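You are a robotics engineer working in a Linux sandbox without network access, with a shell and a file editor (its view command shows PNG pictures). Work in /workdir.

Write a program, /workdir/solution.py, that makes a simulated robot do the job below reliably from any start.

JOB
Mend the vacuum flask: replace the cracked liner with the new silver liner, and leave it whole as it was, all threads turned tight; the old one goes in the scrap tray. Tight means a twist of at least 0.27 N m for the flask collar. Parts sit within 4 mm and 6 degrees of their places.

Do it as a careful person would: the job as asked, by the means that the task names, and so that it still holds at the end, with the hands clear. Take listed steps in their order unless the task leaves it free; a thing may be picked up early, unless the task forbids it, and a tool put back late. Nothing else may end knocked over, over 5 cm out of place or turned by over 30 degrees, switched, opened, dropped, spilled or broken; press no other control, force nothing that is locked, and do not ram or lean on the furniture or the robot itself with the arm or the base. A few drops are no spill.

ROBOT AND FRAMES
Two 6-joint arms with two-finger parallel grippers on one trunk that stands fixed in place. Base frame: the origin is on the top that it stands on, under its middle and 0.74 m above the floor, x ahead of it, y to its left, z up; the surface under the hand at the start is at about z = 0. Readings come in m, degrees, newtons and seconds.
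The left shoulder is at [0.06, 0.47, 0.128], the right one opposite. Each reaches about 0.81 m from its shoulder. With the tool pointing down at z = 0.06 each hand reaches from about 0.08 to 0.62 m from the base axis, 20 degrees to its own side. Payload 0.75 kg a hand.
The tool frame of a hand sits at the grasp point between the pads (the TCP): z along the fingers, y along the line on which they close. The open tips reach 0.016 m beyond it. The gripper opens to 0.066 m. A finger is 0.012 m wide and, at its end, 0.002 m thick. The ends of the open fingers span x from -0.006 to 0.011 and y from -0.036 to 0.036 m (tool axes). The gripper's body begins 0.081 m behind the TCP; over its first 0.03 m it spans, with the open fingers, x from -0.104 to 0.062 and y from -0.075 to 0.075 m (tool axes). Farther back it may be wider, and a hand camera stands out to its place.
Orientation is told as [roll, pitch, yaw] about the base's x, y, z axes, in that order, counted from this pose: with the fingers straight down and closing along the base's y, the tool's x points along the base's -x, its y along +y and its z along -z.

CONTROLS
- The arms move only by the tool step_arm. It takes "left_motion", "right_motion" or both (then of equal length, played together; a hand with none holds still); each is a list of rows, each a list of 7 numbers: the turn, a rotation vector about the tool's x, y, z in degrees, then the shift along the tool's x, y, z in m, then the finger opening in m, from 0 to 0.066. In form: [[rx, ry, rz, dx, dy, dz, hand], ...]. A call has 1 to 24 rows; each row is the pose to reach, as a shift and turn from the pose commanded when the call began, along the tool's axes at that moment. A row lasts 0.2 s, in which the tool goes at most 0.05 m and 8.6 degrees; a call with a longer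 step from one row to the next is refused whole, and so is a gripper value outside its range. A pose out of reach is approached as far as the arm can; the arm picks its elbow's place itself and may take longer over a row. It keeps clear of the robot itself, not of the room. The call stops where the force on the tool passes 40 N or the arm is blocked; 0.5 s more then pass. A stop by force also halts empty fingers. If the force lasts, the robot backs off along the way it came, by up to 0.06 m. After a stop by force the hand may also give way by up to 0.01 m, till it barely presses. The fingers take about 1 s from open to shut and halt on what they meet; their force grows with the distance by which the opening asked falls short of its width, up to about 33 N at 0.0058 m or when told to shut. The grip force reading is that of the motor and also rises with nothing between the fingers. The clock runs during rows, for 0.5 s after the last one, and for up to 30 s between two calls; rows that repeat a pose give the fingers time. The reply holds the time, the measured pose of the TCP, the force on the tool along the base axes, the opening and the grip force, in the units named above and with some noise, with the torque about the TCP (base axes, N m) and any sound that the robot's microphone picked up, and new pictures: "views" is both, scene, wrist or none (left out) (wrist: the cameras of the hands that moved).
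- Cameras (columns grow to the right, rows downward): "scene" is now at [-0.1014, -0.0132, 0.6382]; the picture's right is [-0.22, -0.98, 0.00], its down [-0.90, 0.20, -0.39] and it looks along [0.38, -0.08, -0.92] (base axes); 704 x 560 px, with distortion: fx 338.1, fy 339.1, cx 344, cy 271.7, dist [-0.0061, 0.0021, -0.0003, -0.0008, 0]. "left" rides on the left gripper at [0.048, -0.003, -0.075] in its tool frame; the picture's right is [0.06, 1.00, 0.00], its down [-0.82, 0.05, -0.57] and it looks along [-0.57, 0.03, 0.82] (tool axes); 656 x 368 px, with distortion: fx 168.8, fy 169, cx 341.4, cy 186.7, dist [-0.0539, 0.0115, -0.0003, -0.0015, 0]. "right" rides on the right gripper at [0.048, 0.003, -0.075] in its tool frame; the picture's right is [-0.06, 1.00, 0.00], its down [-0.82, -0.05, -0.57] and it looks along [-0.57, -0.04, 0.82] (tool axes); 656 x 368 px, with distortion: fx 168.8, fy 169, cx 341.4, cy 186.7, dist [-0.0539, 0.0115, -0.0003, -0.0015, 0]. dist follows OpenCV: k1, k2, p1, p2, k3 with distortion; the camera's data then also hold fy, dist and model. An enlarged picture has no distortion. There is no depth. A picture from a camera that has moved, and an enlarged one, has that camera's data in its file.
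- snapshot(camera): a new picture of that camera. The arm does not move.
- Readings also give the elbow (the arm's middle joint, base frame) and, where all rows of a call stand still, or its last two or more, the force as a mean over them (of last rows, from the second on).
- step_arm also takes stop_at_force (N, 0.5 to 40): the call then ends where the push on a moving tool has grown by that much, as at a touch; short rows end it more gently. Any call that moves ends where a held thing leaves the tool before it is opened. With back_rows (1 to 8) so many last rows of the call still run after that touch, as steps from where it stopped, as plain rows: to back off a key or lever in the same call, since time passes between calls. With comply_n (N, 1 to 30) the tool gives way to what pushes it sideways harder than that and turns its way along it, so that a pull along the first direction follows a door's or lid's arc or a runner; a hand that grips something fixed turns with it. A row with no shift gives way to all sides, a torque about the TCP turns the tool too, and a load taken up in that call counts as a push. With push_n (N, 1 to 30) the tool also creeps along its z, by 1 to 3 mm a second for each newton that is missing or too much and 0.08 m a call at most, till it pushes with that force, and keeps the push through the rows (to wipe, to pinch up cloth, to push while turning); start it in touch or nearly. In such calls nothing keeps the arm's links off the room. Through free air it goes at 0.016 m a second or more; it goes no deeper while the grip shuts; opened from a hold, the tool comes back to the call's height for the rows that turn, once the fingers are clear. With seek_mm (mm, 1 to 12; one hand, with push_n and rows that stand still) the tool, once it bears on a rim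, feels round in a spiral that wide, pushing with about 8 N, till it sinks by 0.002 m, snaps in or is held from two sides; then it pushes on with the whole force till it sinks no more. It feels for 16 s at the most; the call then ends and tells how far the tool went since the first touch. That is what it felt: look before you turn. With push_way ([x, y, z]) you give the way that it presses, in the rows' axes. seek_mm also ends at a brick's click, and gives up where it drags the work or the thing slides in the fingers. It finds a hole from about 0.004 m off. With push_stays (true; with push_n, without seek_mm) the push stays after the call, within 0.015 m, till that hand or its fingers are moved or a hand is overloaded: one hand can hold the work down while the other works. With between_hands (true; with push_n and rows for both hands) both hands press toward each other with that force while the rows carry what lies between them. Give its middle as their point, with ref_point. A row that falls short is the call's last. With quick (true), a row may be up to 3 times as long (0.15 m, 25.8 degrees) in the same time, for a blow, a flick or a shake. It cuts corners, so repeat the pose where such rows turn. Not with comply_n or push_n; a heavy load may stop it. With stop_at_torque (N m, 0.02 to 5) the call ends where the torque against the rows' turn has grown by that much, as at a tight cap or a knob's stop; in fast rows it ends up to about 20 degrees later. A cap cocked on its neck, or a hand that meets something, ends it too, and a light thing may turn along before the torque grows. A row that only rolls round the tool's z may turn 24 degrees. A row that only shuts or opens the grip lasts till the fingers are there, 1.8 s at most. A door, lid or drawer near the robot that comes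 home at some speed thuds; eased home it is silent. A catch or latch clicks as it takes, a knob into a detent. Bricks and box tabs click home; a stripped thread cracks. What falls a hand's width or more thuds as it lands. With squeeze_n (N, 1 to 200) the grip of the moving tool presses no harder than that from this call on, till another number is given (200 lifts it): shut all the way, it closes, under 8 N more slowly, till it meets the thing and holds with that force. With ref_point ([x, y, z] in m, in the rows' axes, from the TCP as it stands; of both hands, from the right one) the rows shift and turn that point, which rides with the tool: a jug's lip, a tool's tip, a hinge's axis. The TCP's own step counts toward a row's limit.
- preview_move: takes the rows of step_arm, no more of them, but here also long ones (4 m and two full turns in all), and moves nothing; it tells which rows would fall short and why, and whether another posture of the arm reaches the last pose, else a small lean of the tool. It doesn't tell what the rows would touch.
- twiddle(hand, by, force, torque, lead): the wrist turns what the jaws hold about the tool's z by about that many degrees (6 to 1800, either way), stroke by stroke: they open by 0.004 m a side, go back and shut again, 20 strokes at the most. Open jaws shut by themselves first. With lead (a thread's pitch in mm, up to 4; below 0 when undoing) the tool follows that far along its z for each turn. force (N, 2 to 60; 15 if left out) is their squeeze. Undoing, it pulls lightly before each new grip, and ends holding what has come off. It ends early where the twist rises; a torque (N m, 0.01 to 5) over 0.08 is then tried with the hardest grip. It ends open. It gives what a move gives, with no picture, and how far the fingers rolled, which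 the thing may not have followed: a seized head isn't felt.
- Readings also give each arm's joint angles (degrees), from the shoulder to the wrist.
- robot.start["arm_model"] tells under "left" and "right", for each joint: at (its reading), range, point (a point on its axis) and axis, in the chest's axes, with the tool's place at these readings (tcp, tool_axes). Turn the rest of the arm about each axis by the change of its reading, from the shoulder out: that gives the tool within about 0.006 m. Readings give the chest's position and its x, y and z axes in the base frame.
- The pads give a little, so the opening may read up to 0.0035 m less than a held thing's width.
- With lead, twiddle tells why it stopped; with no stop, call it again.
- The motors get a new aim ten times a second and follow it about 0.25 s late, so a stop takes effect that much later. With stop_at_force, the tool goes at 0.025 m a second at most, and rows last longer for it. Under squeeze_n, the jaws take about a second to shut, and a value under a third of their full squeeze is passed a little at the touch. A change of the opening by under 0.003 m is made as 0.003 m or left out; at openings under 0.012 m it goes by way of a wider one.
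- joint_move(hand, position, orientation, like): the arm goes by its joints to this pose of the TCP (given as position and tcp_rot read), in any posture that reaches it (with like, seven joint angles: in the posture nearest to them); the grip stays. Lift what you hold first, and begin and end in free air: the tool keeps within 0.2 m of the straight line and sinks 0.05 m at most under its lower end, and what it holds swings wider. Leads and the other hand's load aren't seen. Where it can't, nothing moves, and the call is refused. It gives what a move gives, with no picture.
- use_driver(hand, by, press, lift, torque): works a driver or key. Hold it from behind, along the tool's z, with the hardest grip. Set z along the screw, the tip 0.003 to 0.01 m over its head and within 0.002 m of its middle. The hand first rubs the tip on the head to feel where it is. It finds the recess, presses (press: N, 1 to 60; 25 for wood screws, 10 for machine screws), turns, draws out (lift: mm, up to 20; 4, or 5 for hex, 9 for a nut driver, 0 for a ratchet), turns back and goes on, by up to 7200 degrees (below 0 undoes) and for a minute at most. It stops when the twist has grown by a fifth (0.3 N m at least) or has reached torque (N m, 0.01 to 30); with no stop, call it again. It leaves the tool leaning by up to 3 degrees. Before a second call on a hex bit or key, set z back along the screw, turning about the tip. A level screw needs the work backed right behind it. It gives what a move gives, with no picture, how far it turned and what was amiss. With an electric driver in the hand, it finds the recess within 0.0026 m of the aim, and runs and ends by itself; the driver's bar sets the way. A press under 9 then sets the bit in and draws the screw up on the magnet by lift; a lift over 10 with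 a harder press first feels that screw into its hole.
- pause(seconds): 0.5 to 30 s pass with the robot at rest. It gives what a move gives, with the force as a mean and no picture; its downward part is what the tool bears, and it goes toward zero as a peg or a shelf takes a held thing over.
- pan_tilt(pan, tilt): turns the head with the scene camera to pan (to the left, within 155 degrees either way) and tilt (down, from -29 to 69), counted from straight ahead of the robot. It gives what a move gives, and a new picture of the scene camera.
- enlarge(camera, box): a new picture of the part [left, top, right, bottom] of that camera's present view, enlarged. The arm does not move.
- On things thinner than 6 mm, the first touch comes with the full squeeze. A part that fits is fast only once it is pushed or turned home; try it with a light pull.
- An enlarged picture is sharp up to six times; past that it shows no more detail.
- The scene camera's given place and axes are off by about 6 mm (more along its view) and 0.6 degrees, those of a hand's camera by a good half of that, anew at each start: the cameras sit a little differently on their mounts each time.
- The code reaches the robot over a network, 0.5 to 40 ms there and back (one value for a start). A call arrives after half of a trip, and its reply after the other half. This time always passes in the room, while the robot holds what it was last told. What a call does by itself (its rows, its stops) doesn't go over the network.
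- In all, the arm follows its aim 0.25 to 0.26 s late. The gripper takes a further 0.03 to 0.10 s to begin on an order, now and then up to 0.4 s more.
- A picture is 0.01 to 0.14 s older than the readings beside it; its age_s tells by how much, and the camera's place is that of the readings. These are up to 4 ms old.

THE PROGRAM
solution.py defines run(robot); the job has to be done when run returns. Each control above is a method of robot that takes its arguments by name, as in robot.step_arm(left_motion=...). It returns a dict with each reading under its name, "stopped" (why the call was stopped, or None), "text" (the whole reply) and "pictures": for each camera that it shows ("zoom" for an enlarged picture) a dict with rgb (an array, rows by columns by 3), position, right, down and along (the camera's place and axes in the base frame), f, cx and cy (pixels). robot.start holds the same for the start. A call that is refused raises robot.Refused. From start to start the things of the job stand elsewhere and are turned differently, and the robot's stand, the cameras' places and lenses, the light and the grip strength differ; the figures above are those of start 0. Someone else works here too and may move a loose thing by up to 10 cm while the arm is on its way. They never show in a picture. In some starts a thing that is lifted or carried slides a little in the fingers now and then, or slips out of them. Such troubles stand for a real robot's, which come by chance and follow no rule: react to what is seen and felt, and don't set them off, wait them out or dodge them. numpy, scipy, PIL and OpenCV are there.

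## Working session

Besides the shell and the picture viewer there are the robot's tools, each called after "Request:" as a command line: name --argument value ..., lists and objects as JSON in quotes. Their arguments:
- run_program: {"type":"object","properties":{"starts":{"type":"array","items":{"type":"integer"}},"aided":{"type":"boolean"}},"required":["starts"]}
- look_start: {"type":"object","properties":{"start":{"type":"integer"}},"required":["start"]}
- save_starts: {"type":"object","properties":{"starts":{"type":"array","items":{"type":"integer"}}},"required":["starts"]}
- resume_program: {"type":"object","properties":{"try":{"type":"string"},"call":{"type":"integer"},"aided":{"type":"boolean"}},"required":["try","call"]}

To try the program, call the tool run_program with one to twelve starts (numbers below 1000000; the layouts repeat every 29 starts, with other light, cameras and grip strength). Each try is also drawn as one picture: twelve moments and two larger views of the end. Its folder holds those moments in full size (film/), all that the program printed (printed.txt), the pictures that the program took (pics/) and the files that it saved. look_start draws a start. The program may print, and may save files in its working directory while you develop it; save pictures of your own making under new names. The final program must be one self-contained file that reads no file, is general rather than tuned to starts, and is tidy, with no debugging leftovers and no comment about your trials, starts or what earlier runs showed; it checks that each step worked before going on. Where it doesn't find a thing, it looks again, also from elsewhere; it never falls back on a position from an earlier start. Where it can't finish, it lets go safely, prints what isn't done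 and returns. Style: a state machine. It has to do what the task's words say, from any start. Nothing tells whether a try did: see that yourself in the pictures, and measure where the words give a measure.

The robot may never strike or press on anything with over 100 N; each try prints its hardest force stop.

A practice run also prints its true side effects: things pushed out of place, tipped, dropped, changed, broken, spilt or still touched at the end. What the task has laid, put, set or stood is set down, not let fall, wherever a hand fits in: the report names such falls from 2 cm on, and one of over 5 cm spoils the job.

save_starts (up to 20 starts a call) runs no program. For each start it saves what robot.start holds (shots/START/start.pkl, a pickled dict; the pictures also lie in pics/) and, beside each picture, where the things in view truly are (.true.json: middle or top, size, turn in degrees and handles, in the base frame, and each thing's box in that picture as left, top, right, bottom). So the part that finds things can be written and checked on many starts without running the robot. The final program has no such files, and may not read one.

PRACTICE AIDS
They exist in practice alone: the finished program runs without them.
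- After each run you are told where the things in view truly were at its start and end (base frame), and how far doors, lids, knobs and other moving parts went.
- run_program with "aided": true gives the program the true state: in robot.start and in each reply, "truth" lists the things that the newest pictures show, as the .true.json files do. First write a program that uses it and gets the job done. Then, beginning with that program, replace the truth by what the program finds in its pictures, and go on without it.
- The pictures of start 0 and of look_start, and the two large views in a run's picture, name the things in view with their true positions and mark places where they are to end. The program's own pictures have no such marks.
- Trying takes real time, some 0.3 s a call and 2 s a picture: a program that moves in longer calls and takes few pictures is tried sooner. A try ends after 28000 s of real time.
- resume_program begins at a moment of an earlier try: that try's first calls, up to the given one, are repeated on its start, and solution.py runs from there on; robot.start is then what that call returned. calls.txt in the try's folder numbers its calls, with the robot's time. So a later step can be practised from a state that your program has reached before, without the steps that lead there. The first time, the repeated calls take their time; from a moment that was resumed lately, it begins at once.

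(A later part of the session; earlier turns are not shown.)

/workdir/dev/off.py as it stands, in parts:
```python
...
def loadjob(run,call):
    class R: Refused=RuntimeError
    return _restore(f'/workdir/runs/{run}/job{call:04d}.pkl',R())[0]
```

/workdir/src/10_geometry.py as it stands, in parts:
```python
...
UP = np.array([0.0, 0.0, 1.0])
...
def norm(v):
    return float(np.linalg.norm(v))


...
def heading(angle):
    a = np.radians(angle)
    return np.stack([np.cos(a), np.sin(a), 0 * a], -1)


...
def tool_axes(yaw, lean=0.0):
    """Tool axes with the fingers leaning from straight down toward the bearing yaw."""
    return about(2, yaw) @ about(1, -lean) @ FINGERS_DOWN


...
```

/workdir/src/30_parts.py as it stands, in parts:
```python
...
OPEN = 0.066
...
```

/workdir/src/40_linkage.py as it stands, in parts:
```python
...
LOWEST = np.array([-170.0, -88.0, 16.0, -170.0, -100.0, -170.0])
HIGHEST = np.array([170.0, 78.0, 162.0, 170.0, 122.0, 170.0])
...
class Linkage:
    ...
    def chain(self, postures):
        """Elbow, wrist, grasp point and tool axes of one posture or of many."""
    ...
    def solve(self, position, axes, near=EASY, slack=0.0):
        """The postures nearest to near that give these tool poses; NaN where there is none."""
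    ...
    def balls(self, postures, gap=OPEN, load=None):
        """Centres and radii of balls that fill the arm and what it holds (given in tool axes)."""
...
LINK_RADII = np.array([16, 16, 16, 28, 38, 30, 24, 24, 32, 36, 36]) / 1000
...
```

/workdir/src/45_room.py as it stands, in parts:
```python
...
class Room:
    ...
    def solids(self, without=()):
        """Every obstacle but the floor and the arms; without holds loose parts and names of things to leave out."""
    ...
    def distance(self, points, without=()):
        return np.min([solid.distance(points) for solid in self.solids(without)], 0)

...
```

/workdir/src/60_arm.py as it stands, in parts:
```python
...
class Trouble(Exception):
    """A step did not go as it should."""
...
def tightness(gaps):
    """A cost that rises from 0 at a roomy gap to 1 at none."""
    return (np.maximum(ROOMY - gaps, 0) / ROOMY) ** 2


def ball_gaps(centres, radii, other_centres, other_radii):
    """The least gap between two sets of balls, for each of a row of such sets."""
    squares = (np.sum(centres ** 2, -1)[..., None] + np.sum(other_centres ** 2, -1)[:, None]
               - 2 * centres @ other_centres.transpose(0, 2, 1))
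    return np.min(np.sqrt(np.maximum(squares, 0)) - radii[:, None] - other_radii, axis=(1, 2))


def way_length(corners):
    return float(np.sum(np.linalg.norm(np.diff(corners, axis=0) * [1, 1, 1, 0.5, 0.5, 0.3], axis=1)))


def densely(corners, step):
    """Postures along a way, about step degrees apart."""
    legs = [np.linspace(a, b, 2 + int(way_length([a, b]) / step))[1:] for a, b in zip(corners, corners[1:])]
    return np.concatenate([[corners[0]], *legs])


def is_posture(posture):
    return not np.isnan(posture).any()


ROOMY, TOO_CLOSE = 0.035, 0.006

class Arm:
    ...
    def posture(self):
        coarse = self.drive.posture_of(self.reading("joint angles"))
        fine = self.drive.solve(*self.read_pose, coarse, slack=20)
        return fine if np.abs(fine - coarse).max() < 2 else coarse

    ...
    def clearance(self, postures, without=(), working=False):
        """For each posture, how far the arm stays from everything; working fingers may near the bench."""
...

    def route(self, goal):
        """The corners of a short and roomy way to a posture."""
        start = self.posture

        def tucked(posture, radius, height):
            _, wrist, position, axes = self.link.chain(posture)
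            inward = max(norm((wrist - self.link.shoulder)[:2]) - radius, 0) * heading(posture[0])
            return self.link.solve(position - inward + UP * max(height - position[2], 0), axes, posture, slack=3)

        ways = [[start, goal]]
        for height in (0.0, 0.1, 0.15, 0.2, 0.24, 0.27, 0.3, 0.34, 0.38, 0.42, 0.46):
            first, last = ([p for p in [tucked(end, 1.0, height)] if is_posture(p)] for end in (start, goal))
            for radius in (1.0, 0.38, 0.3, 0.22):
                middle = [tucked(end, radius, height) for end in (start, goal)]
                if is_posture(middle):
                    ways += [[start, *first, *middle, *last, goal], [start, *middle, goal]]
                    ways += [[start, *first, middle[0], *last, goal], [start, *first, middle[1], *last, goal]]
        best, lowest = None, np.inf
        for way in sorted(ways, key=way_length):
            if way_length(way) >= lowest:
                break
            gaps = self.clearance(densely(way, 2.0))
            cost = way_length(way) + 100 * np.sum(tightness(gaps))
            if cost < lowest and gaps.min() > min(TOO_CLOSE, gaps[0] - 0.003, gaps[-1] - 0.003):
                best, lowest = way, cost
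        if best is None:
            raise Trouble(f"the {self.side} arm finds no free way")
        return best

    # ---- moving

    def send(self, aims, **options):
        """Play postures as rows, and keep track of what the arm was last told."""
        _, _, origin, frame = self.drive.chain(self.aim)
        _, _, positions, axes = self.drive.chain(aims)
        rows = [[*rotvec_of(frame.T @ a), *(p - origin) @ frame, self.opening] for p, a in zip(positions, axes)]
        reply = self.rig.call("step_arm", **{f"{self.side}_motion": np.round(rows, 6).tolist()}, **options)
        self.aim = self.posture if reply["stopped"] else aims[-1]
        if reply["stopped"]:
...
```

```bash
cd /workdir; cat dev/off.py; cat dev/wrap.py | head -120; cat > dev/tB.py <<'EOF'
exec(open('/workdir/dev/off.py').read())
job=loadjob('051_start13',178)
hand=job.hands[0]; room=job.room
print(hand.posture.round(1), hand.position.round(3), job.hands[1].posture.round(1), job.hands[1].position.round(3))
print('flask',room.flask, room.handle, 'tray',room.tray,'holder',room.holder,'leaflet',room.leaflet, 'bench', room.bench)
print([(p.name,q.foot.round(3)) for p,q in room.loose.items()])
for w in room.walls: print(w)
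position=np.array([0.28,0.42,0.34]); goal=hand.link.solve(position,tool_axes(0.0))
def why(postures):
    c,r=hand.link.balls(postures,OPEN,None)
    out=[]
    for i,s in enumerate(room.solids()):
        d=s.distance(c)-r
        out.append((d.min(),f'solid{i} mid {s.middle.round(2)} ball {np.unravel_index(d.argmin(),d.shape)}'))
    o=hand.other
    g=ball_gaps(c,r,*o.link.balls(o.posture,o.gap,o.load)); out.append((g.min(),f'other {g.argmin()}'))
    body=slice(len(LINK_RADII)+2,None)
    g=ball_gaps(c[:,body],r[body],c[:,:9],r[:9])+0.02; out.append((g.min(),f'self {g.argmin()}'))
    return [(round(a*1000,1),b) for a,b in sorted(out)[:3]]
start=hand.posture
print(why(densely([start,goal],2.0)))
def tucked(posture, radius, height):
    _, wrist, position, axes = hand.link.chain(posture)
    inward = max(norm((wrist - hand.link.shoulder)[:2]) - radius, 0) * heading(posture[0])
    return hand.link.solve(position - inward + UP * max(height - position[2], 0), axes, posture, slack=3)
for h in (0.1,0.2,0.3,0.34,0.38,0.42):
  for r in (1,0.38,0.3,0.22):
    m=[tucked(e,r,h) for e in (start,goal)]
    print(h,r,np.round(m), why(densely([start,*m,goal],2.0))[:2] if is_posture(m) else None)
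EOF
python3 dev/tB.py
```

```text
# exec it: loadjob(run, call) -> Job restored offline
import os; os.chdir('/tmp')
import subprocess
_src=''.join(open('/workdir/src/'+f).read() for f in sorted(os.listdir('/workdir/src')))+open('/workdir/dev/wrap.py').read()
exec(compile(_src,'sol','exec'))
os.chdir('/workdir')
def loadjob(run,call):
    class R: Refused=RuntimeError
    return _restore(f'/workdir/runs/{run}/job{call:04d}.pkl',R())[0]


# ======================= development wrapper (never in the final file) =======================
import pickle, time, traceback
np.set_printoptions(precision=1, suppress=True, linewidth=200)
_LOG = open("log.txt", "w")
_S = {"n": 0, "pic": 0, "t": 0.0, "truth": None, "reply": None}
def log(*a):
    print(f"[{_S['n']} t={_S['t']:.0f}]", *a, file=_LOG, flush=True)
def mm(v): return np.array(v) * 1000
_call = Rig.call
def _logged(self, control, **k):
    try:
        r = _call(self, control, **k)
    except Trouble as e:
        log("REFUSED", control, e); raise
    _S["n"] += 1; _S["t"] = r.get("time_s", _S["t"]); _S["reply"] = r
    if r.get("truth"): _S["truth"] = r["truth"]
    h = k.get("hand") or next((s for s in ("left", "right") if s + "_motion" in k), None)
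    if h:
        rows = k.get(h + "_motion") or [[0] * 7]
        extra = " | ".join(x for x in r["text"].split("\n") if not x.startswith(("left_", "right_", "chest", "head", "time_s")) and "joints allow" not in x)
        log(f"  {h[0].upper()} {len(rows)}r p={mm(r[h+'_position'])} q={np.delete(r[h+'_joint angles'],2)} F={r[h+'_ft_force']} Mz={r[h+'_moment'][2]} gap={r[h+'_finger_gap']*1000:.1f}/{r[h+'_gripper_force']:.0f}",
            {a: b for a, b in k.items() if not a.endswith("_motion")} or "", r["stopped"] or "", extra[:160])
    return r
Rig.call = _logged
_fit = fit_shape
def fit_shape(view, shape, guess, *a, **k):
    if len(a) > 3: a, k = a[:3], dict(blockers=a[3])
    f = _fit(view, shape, guess, *a, **k)
    _S["pic"] += 1
    hgt = shape.top
    log(f"  fit#{_S['pic']} {'+'.join(str(c) for c, _ in shape.pieces)} top={mm(f.pose.at(hgt))} d={mm(f.pose.at(hgt)-guess.at(hgt))} ax={np.degrees(f.pose.axis[:2])} sup={f.support:.2f} sc={f.score:.2f}")
    im = np.clip(view.rgb * 1.3, 0, 255).astype(np.uint8)
    line = outline_in(view, shape, f.pose, k.get("blockers", ()))
    for p in line.pixels: cv2.circle(im, tuple(np.round(p * 16).astype(int)), 14, (0, 255, 255), -1, cv2.LINE_AA, 4)
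    cv2.putText(im, f"#{_S['pic']} {f.support:.2f}", (5, 25), 0, 0.8, (255, 255, 0), 2)
    cv2.imwrite(f"fit{_S['pic']:03d}.jpg", im[..., ::-1])
    state = {a: b for a, b in view.__dict__.items() if a not in ("_made", "rgb", "hidden")}
    state["jpg"] = cv2.imencode(".jpg", view.rgb.astype(np.uint8), [cv2.IMWRITE_JPEG_QUALITY, 97])[1]
    state["mask"] = cv2.imencode(".png", view.hidden.astype(np.uint8))[1]
    pickle.dump(dict(view=state, pieces=shape.pieces, guess=tuple(guess), a=a, k={x: y for x, y in k.items() if x != "blockers"},
                     blockers=[(s.pieces, tuple(p)) for s, p in k.get("blockers", ())], fit=(tuple(f.pose), f.support)), open(f"fit{_S['pic']:03d}.pkl", "wb"))
    return f
_STEPS = []
def _state(name):
    f = getattr(Job, name)
    def g(self, *a):
        log(f"== {name.upper()} inside={[p.name for p in self.room.inside]}" + (f" station={mm(self.station.foot)} {self.station.handle:.0f}" if self.station and name == "bring_flask" else ""))
        if name != "next_step":
            try: _snapshot(self, name)
            except Exception as e: log("nosnap", e)
        try:
            return f(self, *a)
        except Trouble as e:
            log("!! TROUBLE", e); raise
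    setattr(Job, name, g)
_PARTS = {n: globals()[n] for n in 'CASING OLD_LINER NEW_LINER SEAL SEAL_ACROSS COLLAR CORK CUP FLASK'.split()}
def _snapshot(job, name):
    import gzip
    class P(pickle.Pickler):
        def persistent_id(self, o):
            if o is job.rig.robot: return ("robot",)
            if o is job.rig.readings: return ("readings", {k: v for k, v in o.items() if k not in ("pictures", "truth")})
            if isinstance(o, Part): return ("part", next(n for n, p in _PARTS.items() if p is o))
            if isinstance(o, partial) or type(o).__name__ == "method": return ("empty",)
            if isinstance(o, State): return ("state", o.name)
            if isinstance(o, type) and globals().get(o.__name__) is o and o.__module__ == Job.__module__: return ("class", o.__name__)
            if isinstance(o, np.ndarray) and o.size > 100000 and o.dtype == np.float32: return ("half", o.astype(np.float16))
            if isinstance(o, dict) and o and all(isinstance(v, np.ndarray) and v.size > 100000 for v in o.values()): return ("empty",)
    with gzip.open(f"job{_S['n']:04d}.pkl", "wb", compresslevel=1) as f:
        P(f).dump((job, name, _S["n"], _S["pic"]))
def _restore(path, robot):
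    import gzip
    class U(pickle.Unpickler):
        def persistent_load(self, i):
            return {"robot": lambda: robot, "readings": lambda: i[1], "part": lambda: _PARTS[i[1]], "state": lambda: State[i[1]],
                    "class": lambda: globals()[i[1]], "half": lambda: i[1].astype(np.float32), "empty": dict}[i[0]]()
    job, name, _S["n"], _S["pic"] = U(gzip.open(path)).load()
    return job, name
RESUME, PROBE = None, None
for _n in State:
    if _n is not State.DONE: _state(_n.name.lower())
def _note(cls, name, fmt):
    f = getattr(cls, name)
    def g(self, *a, **k):
        r = f(self, *a, **k)
        log(f" > {name}", fmt(self, a, r)); return r
    setattr(cls, name, g)
_note(Arm, "calibrate", lambda s, a, r: f"{r:.2f} {s.link.offsets}")
_note(Arm, "feel", lambda s, a, r: f"short {r*1000:.1f} off {mm(s.position - a[0])}")
_note(Hand, "check_hold", lambda s, a, r: f"{s.part.name} touch@{mm(s.hold.at(s.part.touch))} tilt {np.degrees(s.hold.axis[:2])}")
_note(Hand, "lower", lambda s, a, r: f"short {r*1000:.1f} target {mm(a[0].foot)}")
_note(Job, "find_flask", lambda s, a, r: f"{r} {mm(s.room.flask.foot) if s.room.flask else None} {s.room.handle}")
_note(Job, "find_part", lambda s, a, r: f"{a[1].name} {r} {mm(s.room.loose[a[1]].foot) if a[1] in s.room.loose else None}")
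_note(Job, "grip_collar", lambda s, a, r: f"height {r*1000:.1f}")
_fh = find_handle
def find_handle(*a):
    r = _fh(*a); log("  handle %.0f q=%.2f" % r); return r
_run = run
def run(robot):
    t0 = time.process_time()
    try:
        if RESUME:
            job, name = _restore(RESUME, robot)
            PROBE(job) if PROBE else job.run(State[name.upper()])
        else: _run(robot)
    except Exception: log(traceback.format_exc()); print("EXC", traceback.format_exc()[-300:])
    log("cpu", round(time.process_time() - t0))
_note(Arm, "twist_against", lambda s, a, r: f"peak {r:.2f}")
[-146.4    4.2  120.5   -1.2   54.   -11.5] [-0.2  0.3  0.1] [ 70.9  29.2 104.3 -46.6 -17.7  35.2] [0.2 0.  0.1]
flask Pose(foot=array([ 0.2,  0.1, -0. ]), axis=array([0., 0., 1.])) 266.0 tray Patch(middle=array([ 0. , -0.2,  0. ]), yaw=np.float64(-86.875)) holder Patch(middle=array([0. , 0.2, 0. ]), yaw=np.float64(0.0)) leaflet Patch(middle=array([-0.1, -0.1,  0. ]), yaw=np.float64(93.75)) bench Patch(middle=array([-0.1, -0.1,  0. ]), yaw=np.float64(-0.375))
[('new liner', array([-0.2,  0.2, -0. ])), ('cup', array([ 0.2,  0.3, -0. ])), ('cork', array([-0.2,  0.3, -0. ]))]
Solid(middle=array([-0. ,  1.1,  0.5]), axes=array([[ 0., -1.,  0.],
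       [ 1.,  0.,  0.],
       [ 0.,  0.,  1.]]), half=array([0.5, 2. , 1.5]), radius=0.0)
Solid(middle=array([-0.9, -0. ,  0.5]), axes=array([[-1., -0.,  0.],
       [ 0., -1.,  0.],
       [ 0.,  0.,  1.]]), half=array([0.5, 2. , 1.5]), radius=0.0)
[(np.float64(-5.2), 'solid10 mid [-0.1  0.2  0.1] ball (np.int64(7), np.int64(14))'), (np.float64(-0.2), 'solid8 mid [-0.   1.1  0.5] ball (np.int64(42), np.int64(3))'), (np.float64(16.6), 'solid12 mid [-0.2  0.3  0. ] ball (np.int64(1), np.int64(31))')]
0.1 1 [[-146.    0.  116.   -1.   62.  -11.]
 [ -12.  -10.   78.   -2.  113.  -12.]] [(np.float64(-9.1), 'solid8 mid [-0.   1.1  0.5] ball (np.int64(41), np.int64(3))'), (np.float64(18.2), 'solid12 mid [-0.2  0.3  0. ] ball (np.int64(0), np.int64(31))')]
0.1 0.38 [[-146.    0.  116.   -1.   62.  -11.]
 [ -12.  -10.   78.   -2.  113.  -12.]] [(np.float64(-9.1), 'solid8 mid [-0.   1.1  0.5] ball (np.int64(41), np.int64(3))'), (np.float64(18.2), 'solid12 mid [-0.2  0.3  0. ] ball (np.int64(0), np.int64(31))')]
0.1 0.3 [[-146.    0.  116.   -1.   62.  -11.]
 [ -12.  -10.   78.   -2.  113.  -12.]] [(np.float64(-9.1), 'solid8 mid [-0.   1.1  0.5] ball (np.int64(41), np.int64(3))'), (np.float64(18.2), 'solid12 mid [-0.2  0.3  0. ] ball (np.int64(0), np.int64(31))')]
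0.1 0.22 [[-147.   -9.  125.   -1.   63.  -12.]
 [ -12.  -11.   79.   -2.  114.  -12.]] [(np.float64(-35.4), 'solid8 mid [-0.   1.1  0.5] ball (np.int64(39), np.int64(3))'), (np.float64(18.2), 'solid12 mid [-0.2  0.3  0. ] ball (np.int64(0), np.int64(31))')]
0.2 1 [[-146.   -6.  102.   -1.   83.  -11.]
 [ -12.  -10.   78.   -2.  113.  -12.]] [(np.float64(-23.0), 'solid8 mid [-0.   1.1  0.5] ball (np.int64(44), np.int64(3))'), (np.float64(18.2), 'solid12 mid [-0.2  0.3  0. ] ball (np.int64(0), np.int64(31))')]
0.2 0.38 [[-146.   -6.  102.   -1.   83.  -11.]
 [ -12.  -10.   78.   -2.  113.  -12.]] [(np.float64(-23.0), 'solid8 mid [-0.   1.1  0.5] ball (np.int64(44), np.int64(3))'), (np.float64(18.2), 'solid12 mid [-0.2  0.3  0. ] ball (np.int64(0), np.int64(31))')]
0.2 0.3 [[-146.   -6.  102.   -1.   83.  -11.]
 [ -12.  -10.   78.   -2.  113.  -12.]] [(np.float64(-23.0), 'solid8 mid [-0.   1.1  0.5] ball (np.int64(44), np.int64(3))'), (np.float64(18.2), 'solid12 mid [-0.2  0.3  0. ] ball (np.int64(0), np.int64(31))')]
0.2 0.22 [[-147.  -15.  109.   -1.   84.  -12.]
 [ -12.  -11.   79.   -2.  114.  -12.]] [(np.float64(-50.7), 'solid8 mid [-0.   1.1  0.5] ball (np.int64(41), np.int64(3))'), (np.float64(18.2), 'solid12 mid [-0.2  0.3  0. ] ball (np.int64(0), np.int64(31))')]
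0.3 1 [[-146.   -5.   81.   -1.  102.  -11.]
 [ -12.  -10.   78.   -2.  113.  -12.]] [(np.float64(-20.2), 'solid8 mid [-0.   1.1  0.5] ball (np.int64(56), np.int64(3))'), (np.float64(18.2), 'solid12 mid [-0.2  0.3  0. ] ball (np.int64(0), np.int64(31))')]
0.3 0.38 [[-146.   -5.   81.   -1.  102.  -11.]
 [ -12.  -10.   78.   -2.  113.  -12.]] [(np.float64(-20.2), 'solid8 mid [-0.   1.1  0.5] ball (np.int64(56), np.int64(3))'), (np.float64(18.2), 'solid12 mid [-0.2  0.3  0. ] ball (np.int64(0), np.int64(31))')]
0.3 0.3 [[-146.   -5.   81.   -1.  102.  -11.]
 [ -12.  -10.   78.   -2.  113.  -12.]] [(np.float64(-20.2), 'solid8 mid [-0.   1.1  0.5] ball (np.int64(56), np.int64(3))'), (np.float64(18.2), 'solid12 mid [-0.2  0.3  0. ] ball (np.int64(0), np.int64(31))')]
0.3 0.22 [[-147.  -13.   89.   -1.  103.  -11.]
 [ -12.  -11.   79.   -2.  114.  -12.]] [(np.float64(-46.2), 'solid8 mid [-0.   1.1  0.5] ball (np.int64(49), np.int64(3))'), (np.float64(18.2), 'solid12 mid [-0.2  0.3  0. ] ball (np.int64(0), np.int64(31))')]
0.34 1 [[-146.   -2.   71.   -1.  110.  -11.]
 [ -12.  -10.   78.   -2.  113.  -12.]] [(np.float64(-14.6), 'solid8 mid [-0.   1.1  0.5] ball (np.int64(62), np.int64(3))'), (np.float64(18.2), 'solid12 mid [-0.2  0.3  0. ] ball (np.int64(0), np.int64(31))')]
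0.34 0.38 [[-146.   -2.   71.   -1.  110.  -11.]
 [ -12.  -10.   78.   -2.  113.  -12.]] [(np.float64(-14.6), 'solid8 mid [-0.   1.1  0.5] ball (np.int64(62), np.int64(3))'), (np.float64(18.2), 'solid12 mid [-0.2  0.3  0. ] ball (np.int64(0), np.int64(31))')]
0.34 0.3 [[-146.   -2.   71.   -1.  110.  -11.]
 [ -12.  -10.   78.   -2.  113.  -12.]] [(np.float64(-14.6), 'solid8 mid [-0.   1.1  0.5] ball (np.int64(62), np.int64(3))'), (np.float64(18.2), 'solid12 mid [-0.2  0.3  0. ] ball (np.int64(0), np.int64(31))')]
0.34 0.22 [[-147.  -11.   79.   -1.  111.  -11.]
 [ -12.  -11.   79.   -2.  114.  -12.]] [(np.float64(-39.7), 'solid8 mid [-0.   1.1  0.5] ball (np.int64(55), np.int64(3))'), (np.float64(18.2), 'solid12 mid [-0.2  0.3  0. ] ball (np.int64(0), np.int64(31))')]
0.38 1 [[-146.    1.   60.   -1.  118.  -11.]
 [ -12.   -7.   67.   -2.  121.  -12.]] [(np.float64(2.0), 'solid8 mid [-0.   1.1  0.5] ball (np.int64(70), np.int64(3))'), (np.float64(18.2), 'solid12 mid [-0.2  0.3  0. ] ball (np.int64(0), np.int64(31))')]
0.38 0.38 [[-146.    1.   60.   -1.  118.  -11.]
 [ -12.   -7.   67.   -2.  121.  -12.]] [(np.float64(2.0), 'solid8 mid [-0.   1.1  0.5] ball (np.int64(70), np.int64(3))'), (np.float64(18.2), 'solid12 mid [-0.2  0.3  0. ] ball (np.int64(0), np.int64(31))')]
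0.38 0.3 [[-146.    1.   60.   -1.  118.  -11.]
 [ -12.   -7.   67.   -2.  121.  -12.]] [(np.float64(2.0), 'solid8 mid [-0.   1.1  0.5] ball (np.int64(70), np.int64(3))'), (np.float64(18.2), 'solid12 mid [-0.2  0.3  0. ] ball (np.int64(0), np.int64(31))')]
0.38 0.22 [[-147.   -8.   68.   -1.  119.  -11.]
 [ -12.   -8.   68.   -2.  122.  -12.]] [(np.float64(-23.4), 'solid8 mid [-0.   1.1  0.5] ball (np.int64(60), np.int64(3))'), (np.float64(18.2), 'solid12 mid [-0.2  0.3  0. ] ball (np.int64(0), np.int64(31))')]
0.42 1 [[nan nan nan nan nan nan]
 [nan nan nan nan nan nan]] None
0.42 0.38 [[nan nan nan nan nan nan]
 [nan nan nan nan nan nan]] None
0.42 0.3 [[nan nan nan nan nan nan]
 [nan nan nan nan nan nan]] None
0.42 0.22 [[nan nan nan nan nan nan]
 [nan nan nan nan nan nan]] None
```

```bash
cd /workdir; cat src/50_survey.py; ls runs/051_start13 | head -30; ls runs/051_start13/pics | head
```

```text
# --------------------------------------------------------------------------------------
# Finding things in a wide picture of the bench
# --------------------------------------------------------------------------------------

BENCH_CHROMA = np.array([-0.19, -0.19])


def rectangle(size, spacing):
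    """Points along the sides of a level rectangle, with their outward ways."""
    points, outward = [], []
    for k, way in enumerate(heading(a) for a in (0, 90, 180, 270)):
        depth, length = size[k % 2], size[1 - k % 2]
        for along in np.linspace(-0.42, 0.42, max(int(length / spacing), 3)) * length:
            points.append(way * depth / 2 + np.cross(UP, way) * along)
            outward.append(way)
    return np.array(points), np.array(outward)


def placed(points, places):
    """Points of a thing's own frame at each of the places (x, y, yaw)."""
    return points @ about(2, places[:, 2]).transpose(0, 2, 1) + (places * [1, 1, 0])[:, None]


def bench_lattice(room, spacing, margin):
    """Evenly spread spots that lie at least margin inside the bench's edge."""
    spots = lattice(*[np.arange(-0.66, 0.67, spacing)] * 2, [0.0])
    return spots[room.from_bench_edge(spots) > margin]


def solid_corners(solid):
    ring = np.array([heading(a) for a in range(0, 360, 30)]) * solid.radius
    return (lattice(*[(-1, 1)] * 3)[:, None] * solid.half + ring).reshape(-1, 3) @ solid.axes.T + solid.middle


class Survey:
    """Reads one wide view, leaving the arms out of it; zoom(points) gives an enlarged view of these points."""

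    def __init__(self, view, zoom, room, arms):
        self.view, self.zoom, self.room = view, zoom, room
        for arm in arms:
            centres, radii = arm.link.balls(arm.posture, arm.gap, arm.load)
            for centre, radius in zip(centres[0], radii):
                if view.depth(centre) > 0.1 and centre[2] > 0.2:
                    view.hide(centre + unit(lattice(*[(-1, -0.4, 0.4, 1)] * 3)) * (radius + 0.012))
        self.tints = chroma(view.blurred(1.0))
        spots = (bench_lattice(room, 0.02, 0.0) if room.bench
                 else lattice(np.linspace(0.0, 0.26, 20), np.linspace(-0.36, 0.36, 50), [0.0]))
        pixels = view.project(spots)
        tints = sample(self.tints, pixels[view.shows(pixels)])
        tints = tints[np.linalg.norm(tints - BENCH_CHROMA, axis=-1) < 0.17]
        self.bench_tint = np.median(tints, 0) if len(tints) else BENCH_CHROMA
        view.cast = self.bench_tint - BENCH_CHROMA
        self.bench = self.tinted((0, 0), 0.075)

    def tinted(self, offset, width):
        """How near each pixel's tint is to the bench's plus an offset."""
        return np.exp(-(np.linalg.norm(self.tints - self.bench_tint - offset, axis=-1) / width) ** 4).astype(np.float32)

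    def contrast(self, image, inner, outer):
        """For each row of point pairs, how much stronger an image is at the inner than at the outer points."""
        inner, outer = self.view.project(inner), self.view.project(outer)
        seen = self.view.shows(inner) & self.view.shows(outer)
        return np.sum((sample(image, inner) - sample(image, outer)) * seen, -1) / (0.5 * seen.sum(-1) + 0.5 * seen.shape[-1])

    def find_bench(self):
        points, outward = rectangle(BENCH_SIZE, 0.02)
        green = self.tinted((0, 0), 0.13)

        def score(places, level):
            gap = max(0.016 / 2 ** level, 0.005)
            inner, outer = (self.view.project(placed(points + outward * gap * s, places)) for s in (-1, 1))
            step = np.log(self.view.sample(inner) + 10) - np.log(self.view.sample(outer) + 10)
            change = np.maximum(step.mean(-1), 3 * step.std(-1))
            return np.mean(sample(green, inner) * np.minimum(change / 0.2, 1) * self.view.shows(inner) * self.view.shows(outer), -1)

        place, quality = climb(score, np.zeros(3), [0.02, 0.02, 3], (16, 8, 3), 4)
        return Patch(at_height(place, 0), place[2]) if quality > 0.2 else None

    def find_walls(self, bench):
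        """A wall stands along each side of the bench beyond which the wall's paint shows."""
        paint = (self.tints[..., 0] < self.bench_tint[0] + 0.03).astype(np.float32)
        points, outward = rectangle(BENCH_SIZE + 0.12, 0.02)
        walls = []
        for side in range(4):
            way = heading(bench.yaw + 90 * side)
            row = points[outward @ heading(90 * side) > 0.5] @ turn(UP * bench.yaw).T + bench.middle
            pixels = self.view.project(row)
            seen = self.view.shows(pixels) & (sample(self.view.blurred(1.0), pixels).min(-1) < 120)
            foot = bench.middle + way * (BENCH_SIZE[side % 2] / 2 + 0.02)
            beyond_robot = np.dot(foot, way) > 0.25 and np.max(np.array([SHOULDER, SHOULDER * [1, -1, 1]]) @ way) < foot @ way
            if beyond_robot and (seen.sum() < 4 or sample(paint, pixels[seen]).mean() > 0.6):
                walls.append(Solid.box(foot + way * 0.5 - UP, bench.yaw + 90 * side, 1.0, 4.0, 3.0))
        return walls

    def on_bench(self, name, score, steps, turns, floor):
        """The place on the bench with the best score, if that passes floor."""
        room = self.room

        def kept_on(places, level):
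            spots = places * [1, 1, 0]
            return score(places, level) * (room.from_bench_edge(spots) > 0) * (room.distance(spots + UP * 0.01, [name, *room.loose]) > 0.03)

        reach = np.abs(turn(UP * room.bench.yaw)[:2, :2]) @ BENCH_SIZE / 2
        place, quality = climb(kept_on, room.bench.middle * [1, 1, 0], steps, (*(reach / steps[:2]).astype(int), turns), 5)
        return Patch(at_height(place, 0), place[2]) if quality > floor else None

    def find_leaflet(self):
        """The leaflet, by the middle of its lower edge."""
        paper = self.tinted((0.2, 0.12), 0.16) * (self.view.blurred(1.0).mean(-1) > 70)
        paper = cv2.morphologyEx(paper.astype(np.float32), cv2.MORPH_CLOSE, np.ones((9, 9), np.uint8))
        rise = np.array([0, LEAFLET_SLANT, LEAFLET_HEIGHT])
        points, outward = (p @ np.array([[1, 0, 0], unit(rise), [0, 0, 0]]) for p in rectangle((LEAFLET_WIDTH, norm(rise)), 0.035))

        def score(places, level):
            gap = max(0.03 / 2 ** level, 0.006)
            return self.contrast(paper, *(placed(points + rise / 2 + outward * gap * s, places) for s in (-1, 1)))

        return self.on_bench("leaflet", score, np.array([0.03, 0.03, 12]), 15, 0.35)

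    def find_tray(self):
        grey = self.tinted((0.17, 0.21), 0.14)
        points, outward = rectangle(TRAY_SIZE, 0.022)

        def score(places, level):
            gap = max(0.018 / 2 ** level, 0.007)
            rim, ways = placed(points, places), placed(outward, places * [0, 0, 1])
            rim[..., 2] = TRAY_RIM * (np.sum((self.view.origin - rim) * ways, -1) < 0)
            return self.contrast(grey, rim - ways * gap, rim + ways * gap)

        return self.on_bench("tray", score, np.array([0.015, 0.015, 10]), 9, 0.35)

    def find_holder(self):
        brown = self.tinted((0.42, -0.15), 0.2)
        ring = np.array([heading(a) for a in range(0, 360, 20)])

        def score(places, level):
            return self.contrast(brown, placed(ring * 0.032 + UP * 0.025, places), placed(ring * 0.085, places))

        return self.on_bench("holder", score, np.array([0.012, 0.012, 0]), 0, 0.5)

    def scan(self, shape, attitudes, without, count):
        """The likeliest poses, best first, of a round thing resting on the bench in one of these attitudes."""
        room, tile = self.room, 0.1
        step, blur = (0.004, 1.6) if len(attitudes) < 3 else (0.007, 2.4)
        shifts = lattice(*[np.arange(-tile / 2, tile / 2, step)] * 2, [0.0])
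        found = []
        for middle in bench_lattice(room, tile, -tile / 2):
            free = shifts[(room.from_bench_edge(middle + shifts) > 0)
                          & (room.distance(middle + shifts + UP * 0.02, without) > 0.5 * shape.radius)]
            for attitude in attitudes if len(free) else ():
                line = outline_in(self.view, shape, Pose(middle + attitude.foot, attitude.axis), spacing=shape.radius / 5,
                                  whole=True)
                points = line.points + free[:, None]
                core = self.view.project(middle + free[:, None] + attitude.at(np.linspace(0.2, 1, 6)[:, None] * shape.top))
                scores = (agreement(self.view, line, self.view.project(points), blur)
                          * np.minimum(1.3 - sample(self.bench, core).mean(-1), 1))
                found.append((scores.max(), Pose(middle + free[np.argmax(scores)] + attitude.foot, attitude.axis)))
        poses = []
        for score, pose in sorted(found, key=lambda entry: -entry[0]):
            if score > 0.1 and len(poses) < count and all(
                    norm(pose.at(shape.top / 2) - other.at(shape.top / 2)) > 0.04 or pose.axis @ other.axis < 0.5
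                    for other in poses):
                poses.append(pose)
        return poses

    def guesses(self, shape, known, kinds, without):
        """Poses that are worth a closer look: the known one, then the likeliest in each kind of attitude."""
        if known is not None:
            yield known
        for attitudes in kinds:
            yield from self.scan(shape, attitudes, without, 3)

    def closer_look(self, shape, guess):
        """Fit a thing that rests on the bench in an enlarged view; gives the view, the fit, and its pose on the bench."""
        view = self.zoom(envelope(shape, guess, 0.05))
        view.cast = self.view.cast
        level, half = norm(guess.axis[:2]), shape.top / 2
        fit = fit_shape(view, shape, guess, 0.015, 1.0 + 5.0 * level, 0.01)
        axis = heading(bearing(fit.pose.axis)) * level + UP * guess.axis[2]
        return view, fit, Pose(view.on_level(view.project(fit.pose.at(half)), guess.at(half)[2]) - axis * half, axis)

    def is_bare(self, spots, radius):
        """Whether bare bench shows all round each of these spots."""
        disc = lattice(*[np.linspace(-radius, radius, 9)] * 2, [0.0])
        pixels = self.view.project(spots[:, None] + disc[np.linalg.norm(disc, axis=1) <= radius * 1.01])
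        return np.mean((sample(self.tinted((0, 0), 0.12), pixels) > 0.3) & self.view.shows(pixels), -1) > 0.93


def resting(shape, axis):
    """The attitude of a round thing that rests over the origin with its axis pointing this way."""
    return Pose(UP * shape.underhang(axis) - axis * [1, 1, 0] * shape.top / 2, axis)


def attitudes_of(part):
    """The ways in which a part can rest, likeliest kind first: standing, lying and upside down."""
    taper = np.tan(np.radians(COLLAR_TAPER if part is COLLAR else 0.0))
    kinds = [[UP], [unit(heading(a) - UP * taper) for a in range(0, 360, 15)], [-UP]]
    return [[resting(part.shape, axis) for axis in axes] for axes in kinds[:1 if part is SEAL else 3]]


def find_handle(view, pose, blockers):
    """The bearing at which the flask's handle shows best as a pale ridge, and how clearly it does."""
    bearings = np.arange(0, 360, 1.0)
    bar = np.array([(0.052, 0.111), (0.062, 0.111), (0.072, 0.109), (0.081, 0.101), (0.084, 0.09), (0.084, 0.075),
                    (0.084, 0.06), (0.081, 0.045), (0.07, 0.036), (0.058, 0.035)])
    points = heading(bearings)[:, None] * bar[:, :1] + pose.at(bar[:, 1:])
    aside = unit(np.cross(np.gradient(points, axis=1), view.origin - points)) * HANDLE_RADIUS
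    blur = max(0.0012 * view.f[0] / view.depth(pose.at(0.08)), 0.7)
    left, *inner, right = (view.sample(view.project(points + aside * s), blur) for s in (-1.7, -0.5, 0.5, 1.7))
    ridge = np.log((np.minimum(*inner).min(-1) + 10) / (np.maximum(left.min(-1), right.min(-1)) + 10))
    seen = view.shows(view.project(points))
    for shape, place in blockers:
        frame = swing(UP, place.axis)
        seen &= ~shape.hides((points.reshape(-1, 3) - place.foot) @ frame, (view.origin - place.foot) @ frame).reshape(seen.shape)
    scores = np.mean(np.clip(ridge / 0.3, -0.2, 1) * view.likeness(sum(inner) / 2, "cream") * seen, -1)
    scores = ndimage.gaussian_filter1d(scores, 1.5, mode="wrap")
    return float(bearings[np.argmax(scores)]), float(scores.max())
calls.txt
film
film.png
fit001.jpg
fit001.pkl
fit002.jpg
fit002.pkl
fit003.jpg
fit003.pkl
fit004.jpg
fit004.pkl
fit005.jpg
fit005.pkl
fit006.jpg
fit006.pkl
fit007.jpg
fit007.pkl
fit008.jpg
fit008.pkl
fit009.jpg
fit009.pkl
fit010.jpg
fit010.pkl
fit011.jpg
fit011.pkl
fit012.jpg
fit012.pkl
fit013.jpg
fit013.pkl
fit014.jpg
000_left.json
000_left.png
000_right.json
000_right.png
000_scene.json
000_scene.png
006_scene.json
006_scene.png
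007_zoom.json
007_zoom.png
```

View /workdir/runs/051_start13/film.png

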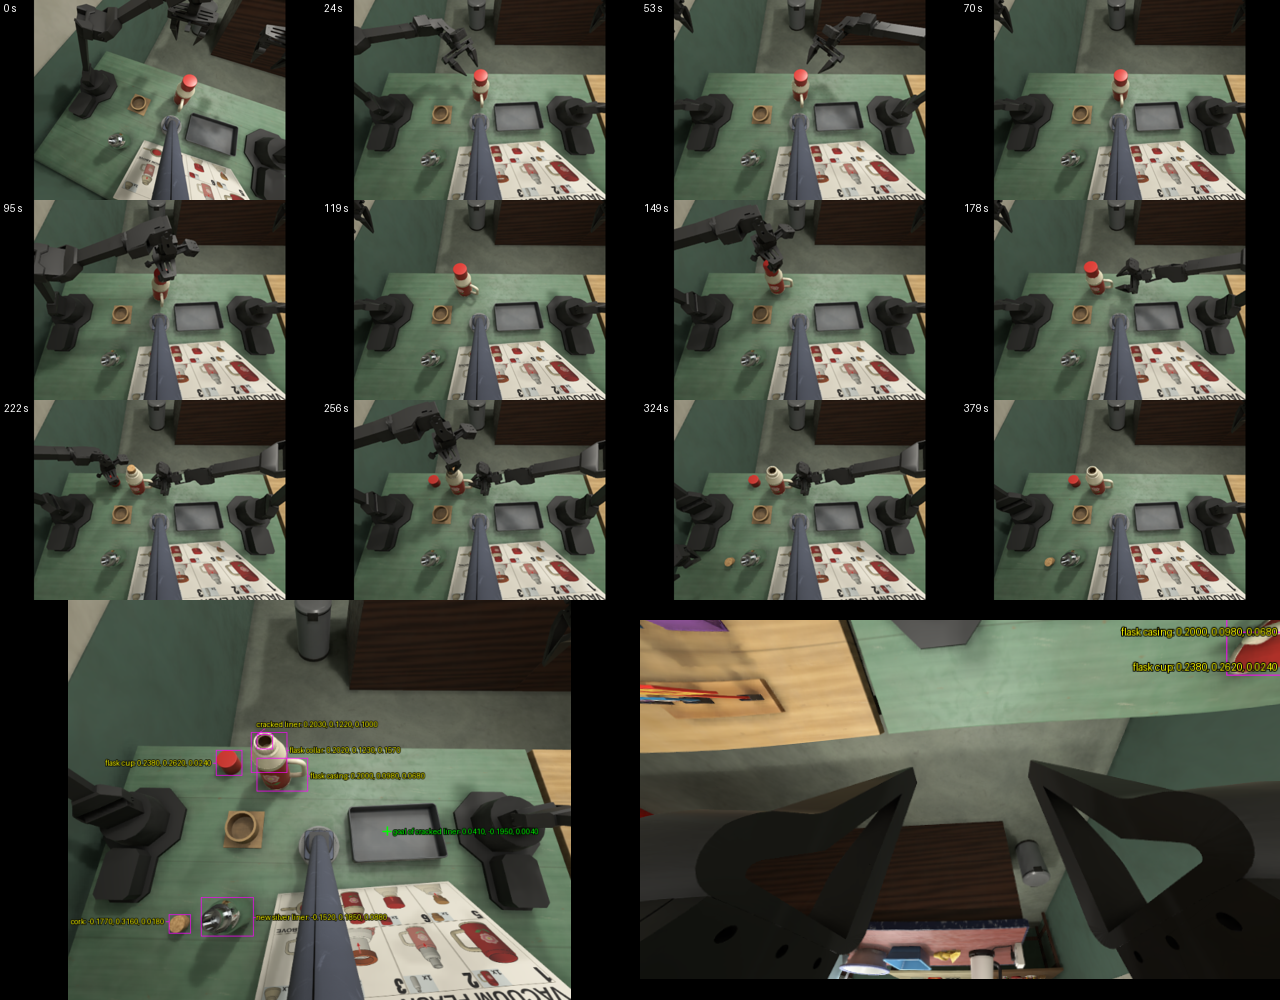

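```bash
cd /workdir; python3 - <<'EOF'
import re
p='src/60_arm.py'; s=open(p).read()
a=s.index("    def route(self, goal):"); b=s.index("    # ---- moving\n")
s=s[:a]+'''    def hindrance(self, way):
        """A way's length plus a cost for its tight places; over BLOCKED if it is not free."""
        gaps = self.clearance(densely(way, 2.0))
        free = gaps.min() > min(TOO_CLOSE, gaps[0] - 0.003, gaps[-1] - 0.003)
        return way_length(way) + 100 * np.sum(tightness(gaps)) + (0 if free else BLOCKED)

    def plain_ways(self, start, goal):
        """The straight way, and those on which the tool rises and the arm is drawn in or stretched out."""

        def shifted(posture, height, reach=(0.0, 1.0)):
            _, wrist, position, axes = self.link.chain(posture)
            radius = norm((wrist - self.link.shoulder)[:2])
            shift = heading(posture[0]) * (np.clip(radius, *reach) - radius) + UP * max(height - position[2], 0)
            return self.link.solve(position + shift, axes, posture, slack=3)

        ways = [[start, goal]]
        for height in (0.0, 0.1, 0.15, 0.2, 0.24, 0.27, 0.3, 0.34, 0.38, 0.42, 0.46):
            first, last = ([p for p in [shifted(end, height)] if is_posture(p)] for end in (start, goal))
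            for reach in ((0.0, 1.0), (0.0, 0.38), (0.0, 0.3), (0.0, 0.22), (0.36, 0.36)):
                middle = [shifted(end, height, reach) for end in (start, goal)]
                if is_posture(middle):
                    ways += [[start, *first, *middle, *last, goal], [start, *middle, goal]]
                    ways += [[start, *first, middle[0], *last, goal], [start, *first, middle[1], *last, goal]]
        return ways

    def route(self, goal):
        """The corners of a short and roomy way to a posture; if no plain way is free, the best is bent till it is."""
        best, lowest = None, np.inf
        for way in sorted(self.plain_ways(self.posture, goal), key=way_length):
            if way_length(way) < lowest and (cost := self.hindrance(way)) < lowest:
                best, lowest = way, cost
        if lowest > BLOCKED:
            best, chance = densely(best, way_length(best) / 6 + 1), np.random.default_rng(0)
            for _ in range(600):
                bump = np.exp(-((np.arange(len(best) - 2) - chance.uniform(-1, len(best) - 2)) / chance.uniform(0.6, 3)) ** 2)
                way = best.copy()
                way[1:-1] = np.clip(way[1:-1] + np.outer(bump, chance.normal(0, [6, 6, 8, 4, 8, 6])), LOWEST, HIGHEST)
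                if (cost := self.hindrance(way)) < lowest:
                    best, lowest = way, cost
        if lowest > BLOCKED:
            raise Trouble(f"the {self.side} arm finds no free way")
        return best

'''+s[b:]
s=s.replace("ROOMY, TOO_CLOSE = 0.035, 0.006","ROOMY, TOO_CLOSE, BLOCKED = 0.035, 0.006, 1e6")
open(p,'w').write(s)
EOF
cat > dev/tB.py <<'EOF'
exec(open('/workdir/dev/off.py').read())
import time
job=loadjob('051_start13',178)
hand=job.hands[0]; room=job.room
position=np.array([0.28,0.42,0.34]); goal=hand.link.solve(position,tool_axes(0.0))
t=time.time(); w=hand.route(goal); print(time.time()-t, np.round(w), hand.clearance(densely(w,2.0)).min(), hand.hindrance(w))
hand.plain_ways=lambda a,b:[[a,b]]
t=time.time(); w=hand.route(goal); print(time.time()-t, np.round(w), hand.clearance(densely(w,2.0)).min(), hand.hindrance(w))
EOF
python3 dev/tB.py; python3 --version
```

```text
1.1024785041809082 [[-146.    4.  121.   -1.   54.  -12.]
 [-146.   16.   51.   -1.  112.  -11.]
 [ -11.   16.   51.   -2.  115.  -12.]
 [ -12.  -10.   78.   -2.  113.  -12.]] 0.018206113702357758 329.2727369088507
3.6016902923583984 [[-146.    4.  121.   -1.   54.  -12.]
 [-140.    1.  104.   -8.   72.  -13.]
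 [-121.    4.  101.  -11.   97.   -9.]
 [ -98.    8.   93.  -17.  103.    0.]
 [ -82.   10.   88.  -11.  102.   -8.]
 [ -47.    4.   86.   -5.  113.  -19.]
 [ -12.  -10.   78.   -2.  113.  -12.]] 0.018206113702357758 193.3978800493618
Python 3.13.15
```

```bash
cd /workdir; grep -n "TROUBLE" runs/051_start18/log.txt; n=$(grep -n "TROUBLE" runs/051_start18/log.txt | head -1 | cut -d: -f1); sed -n "$((n-22)),$((n+3))p" runs/051_start18/log.txt | cut -c1-200
```

```text
101:[72 t=136] !! TROUBLE the fingers met something on their way round the flask
[57 t=112]   R 4r p=[ 324.3 -377.   191.4] q=[ 19.3 -14.8 112.9   0.2  81.2  19.3] F=[0.5, 0.6, -4.7] Mz=-0.05 gap=65.9/0   
[58 t=114]   R 4r p=[ 324.7 -376.9  196.8] q=[ 19.3 -14.9 112.    0.2  82.2  19.3] F=[0.8, -0.1, -4.2] Mz=-0.04 gap=65.9/0   
[59 t=115]   R 4r p=[ 324.6 -377.2  201.7] q=[ 19.2 -15.  111.1   0.2  83.3  19.3] F=[0.3, -0.2, -4.6] Mz=-0.01 gap=65.9/0   
[59 t=115]  > feel short -1.0 off [0.8 0.4 1. ]
[59 t=115] == SURVEY inside=['cracked liner', 'seal', 'collar', 'cork', 'cup']
[60 t=117]   R 7r p=[ 283.6 -417.5  340.4] q=[ 13.4 -21.1  89.5  -0.3 110.7  13.8] F=[-0.1, 0.8, -5.0] Mz=-0.08 gap=65.9/0   
[62 t=118]   fit#17 cream+red+orange+cream+cork+red top=[160.8  52.2 213.5] d=[-7.9 -8.  -4.2] ax=[-0.4  0.6] sup=0.72 sc=0.71
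[62 t=118]   handle 260 q=0.78
[62 t=118]  > find_flask True [168.7  60.2   0.7] 260.0
[63 t=118]   fit#18 None top=[ 321.1 -386.7  180.1] d=[ 2.1 -7.2  5.1] ax=[-0.4  0.7] sup=0.77 sc=0.76
[63 t=118]  > find_part new liner True [ 319.  -379.5   -1. ]
[63 t=118] == BRING_FLASK inside=['cracked liner', 'seal', 'collar', 'cork', 'cup'] station=[  80. -140.    0.] 52
[64 t=126]   R 17r p=[163.2  47.5 274.3] q=[79.3 26.1 45.6 -1.5 91.6  4.5] F=[-2.1, -12.6, -6.2] Mz=0.02 gap=65.9/0   
[65 t=126]   fit#19 cream+red+cream+red top=[160.1  63.  214.9] d=[-8.6  2.8 -2.9] ax=[-0.3 -0.3] sup=0.73 sc=0.62
[66 t=128]   R 5r p=[154.   54.7 247.2] q=[80.4 26.2 50.6 -1.6 87.3  5.5] F=[-0.5, -1.5, 0.7] Mz=0.01 gap=65.9/0   
[67 t=130]   R 4r p=[154.   55.4 248.5] q=[80.4 26.8 49.4 -1.5 88.1  5.5] F=[-0.8, -12.5, -6.7] Mz=0.02 gap=65.9/0   
[68 t=130]   fit#20 cream+red+cream+red top=[160.3  62.4 215.3] d=[ 0.2 -0.6  0.4] ax=[-0.3 -0.3] sup=0.79 sc=0.65
[69 t=132]   R 4r p=[154.7  55.  252.8] q=[80.3 26.3 49.5 -1.5 87.8  5.5] F=[2.2, 13.4, 6.2] Mz=-0.04 gap=65.9/0   
[70 t=133]   R 4r p=[155.2  54.3 246.4] q=[80.4 26.3 50.6 -1.7 87.3  5.4] F=[-2.4, -11.7, -6.8] Mz=0.0 gap=65.9/0   
[71 t=134]   R 4r p=[154.5  55.7 249.6] q=[80.4 26.5 49.7 -1.5 87.7  5.5] F=[-0.7, -4.9, -2.0] Mz=0.0 gap=65.9/0   
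[72 t=136]   R 5r p=[154.6  56.9 248.3] q=[80.4 26.5 50.  -1.5 87.1  5.5] F=[1.9, 12.9, 4.8] Mz=-0.03 gap=65.9/0   
[72 t=136]  > feel short 40.6 off [-3.1 -8.9 39.5]
[72 t=136] !! TROUBLE the fingers met something on their way round the flask
[72 t=136] == RECOVER inside=['cracked liner', 'seal', 'collar', 'cork', 'cup']
[73 t=137]   L 4r p=[271.2 415.2 343.5] q=[ 11.3 -21.5  89.2   3.9 113.8  14.2] F=[-0.5, 0.0, -1.6] Mz=0.01 gap=65.9/0   
[74 t=139]   L 4r p=[271.2 415.2 343.5] q=[ 11.3 -21.5  89.2   3.9 113.8  14.2] F=[-1.0, 1.2, -2.2] Mz=0.01 gap=65.9/0   
```

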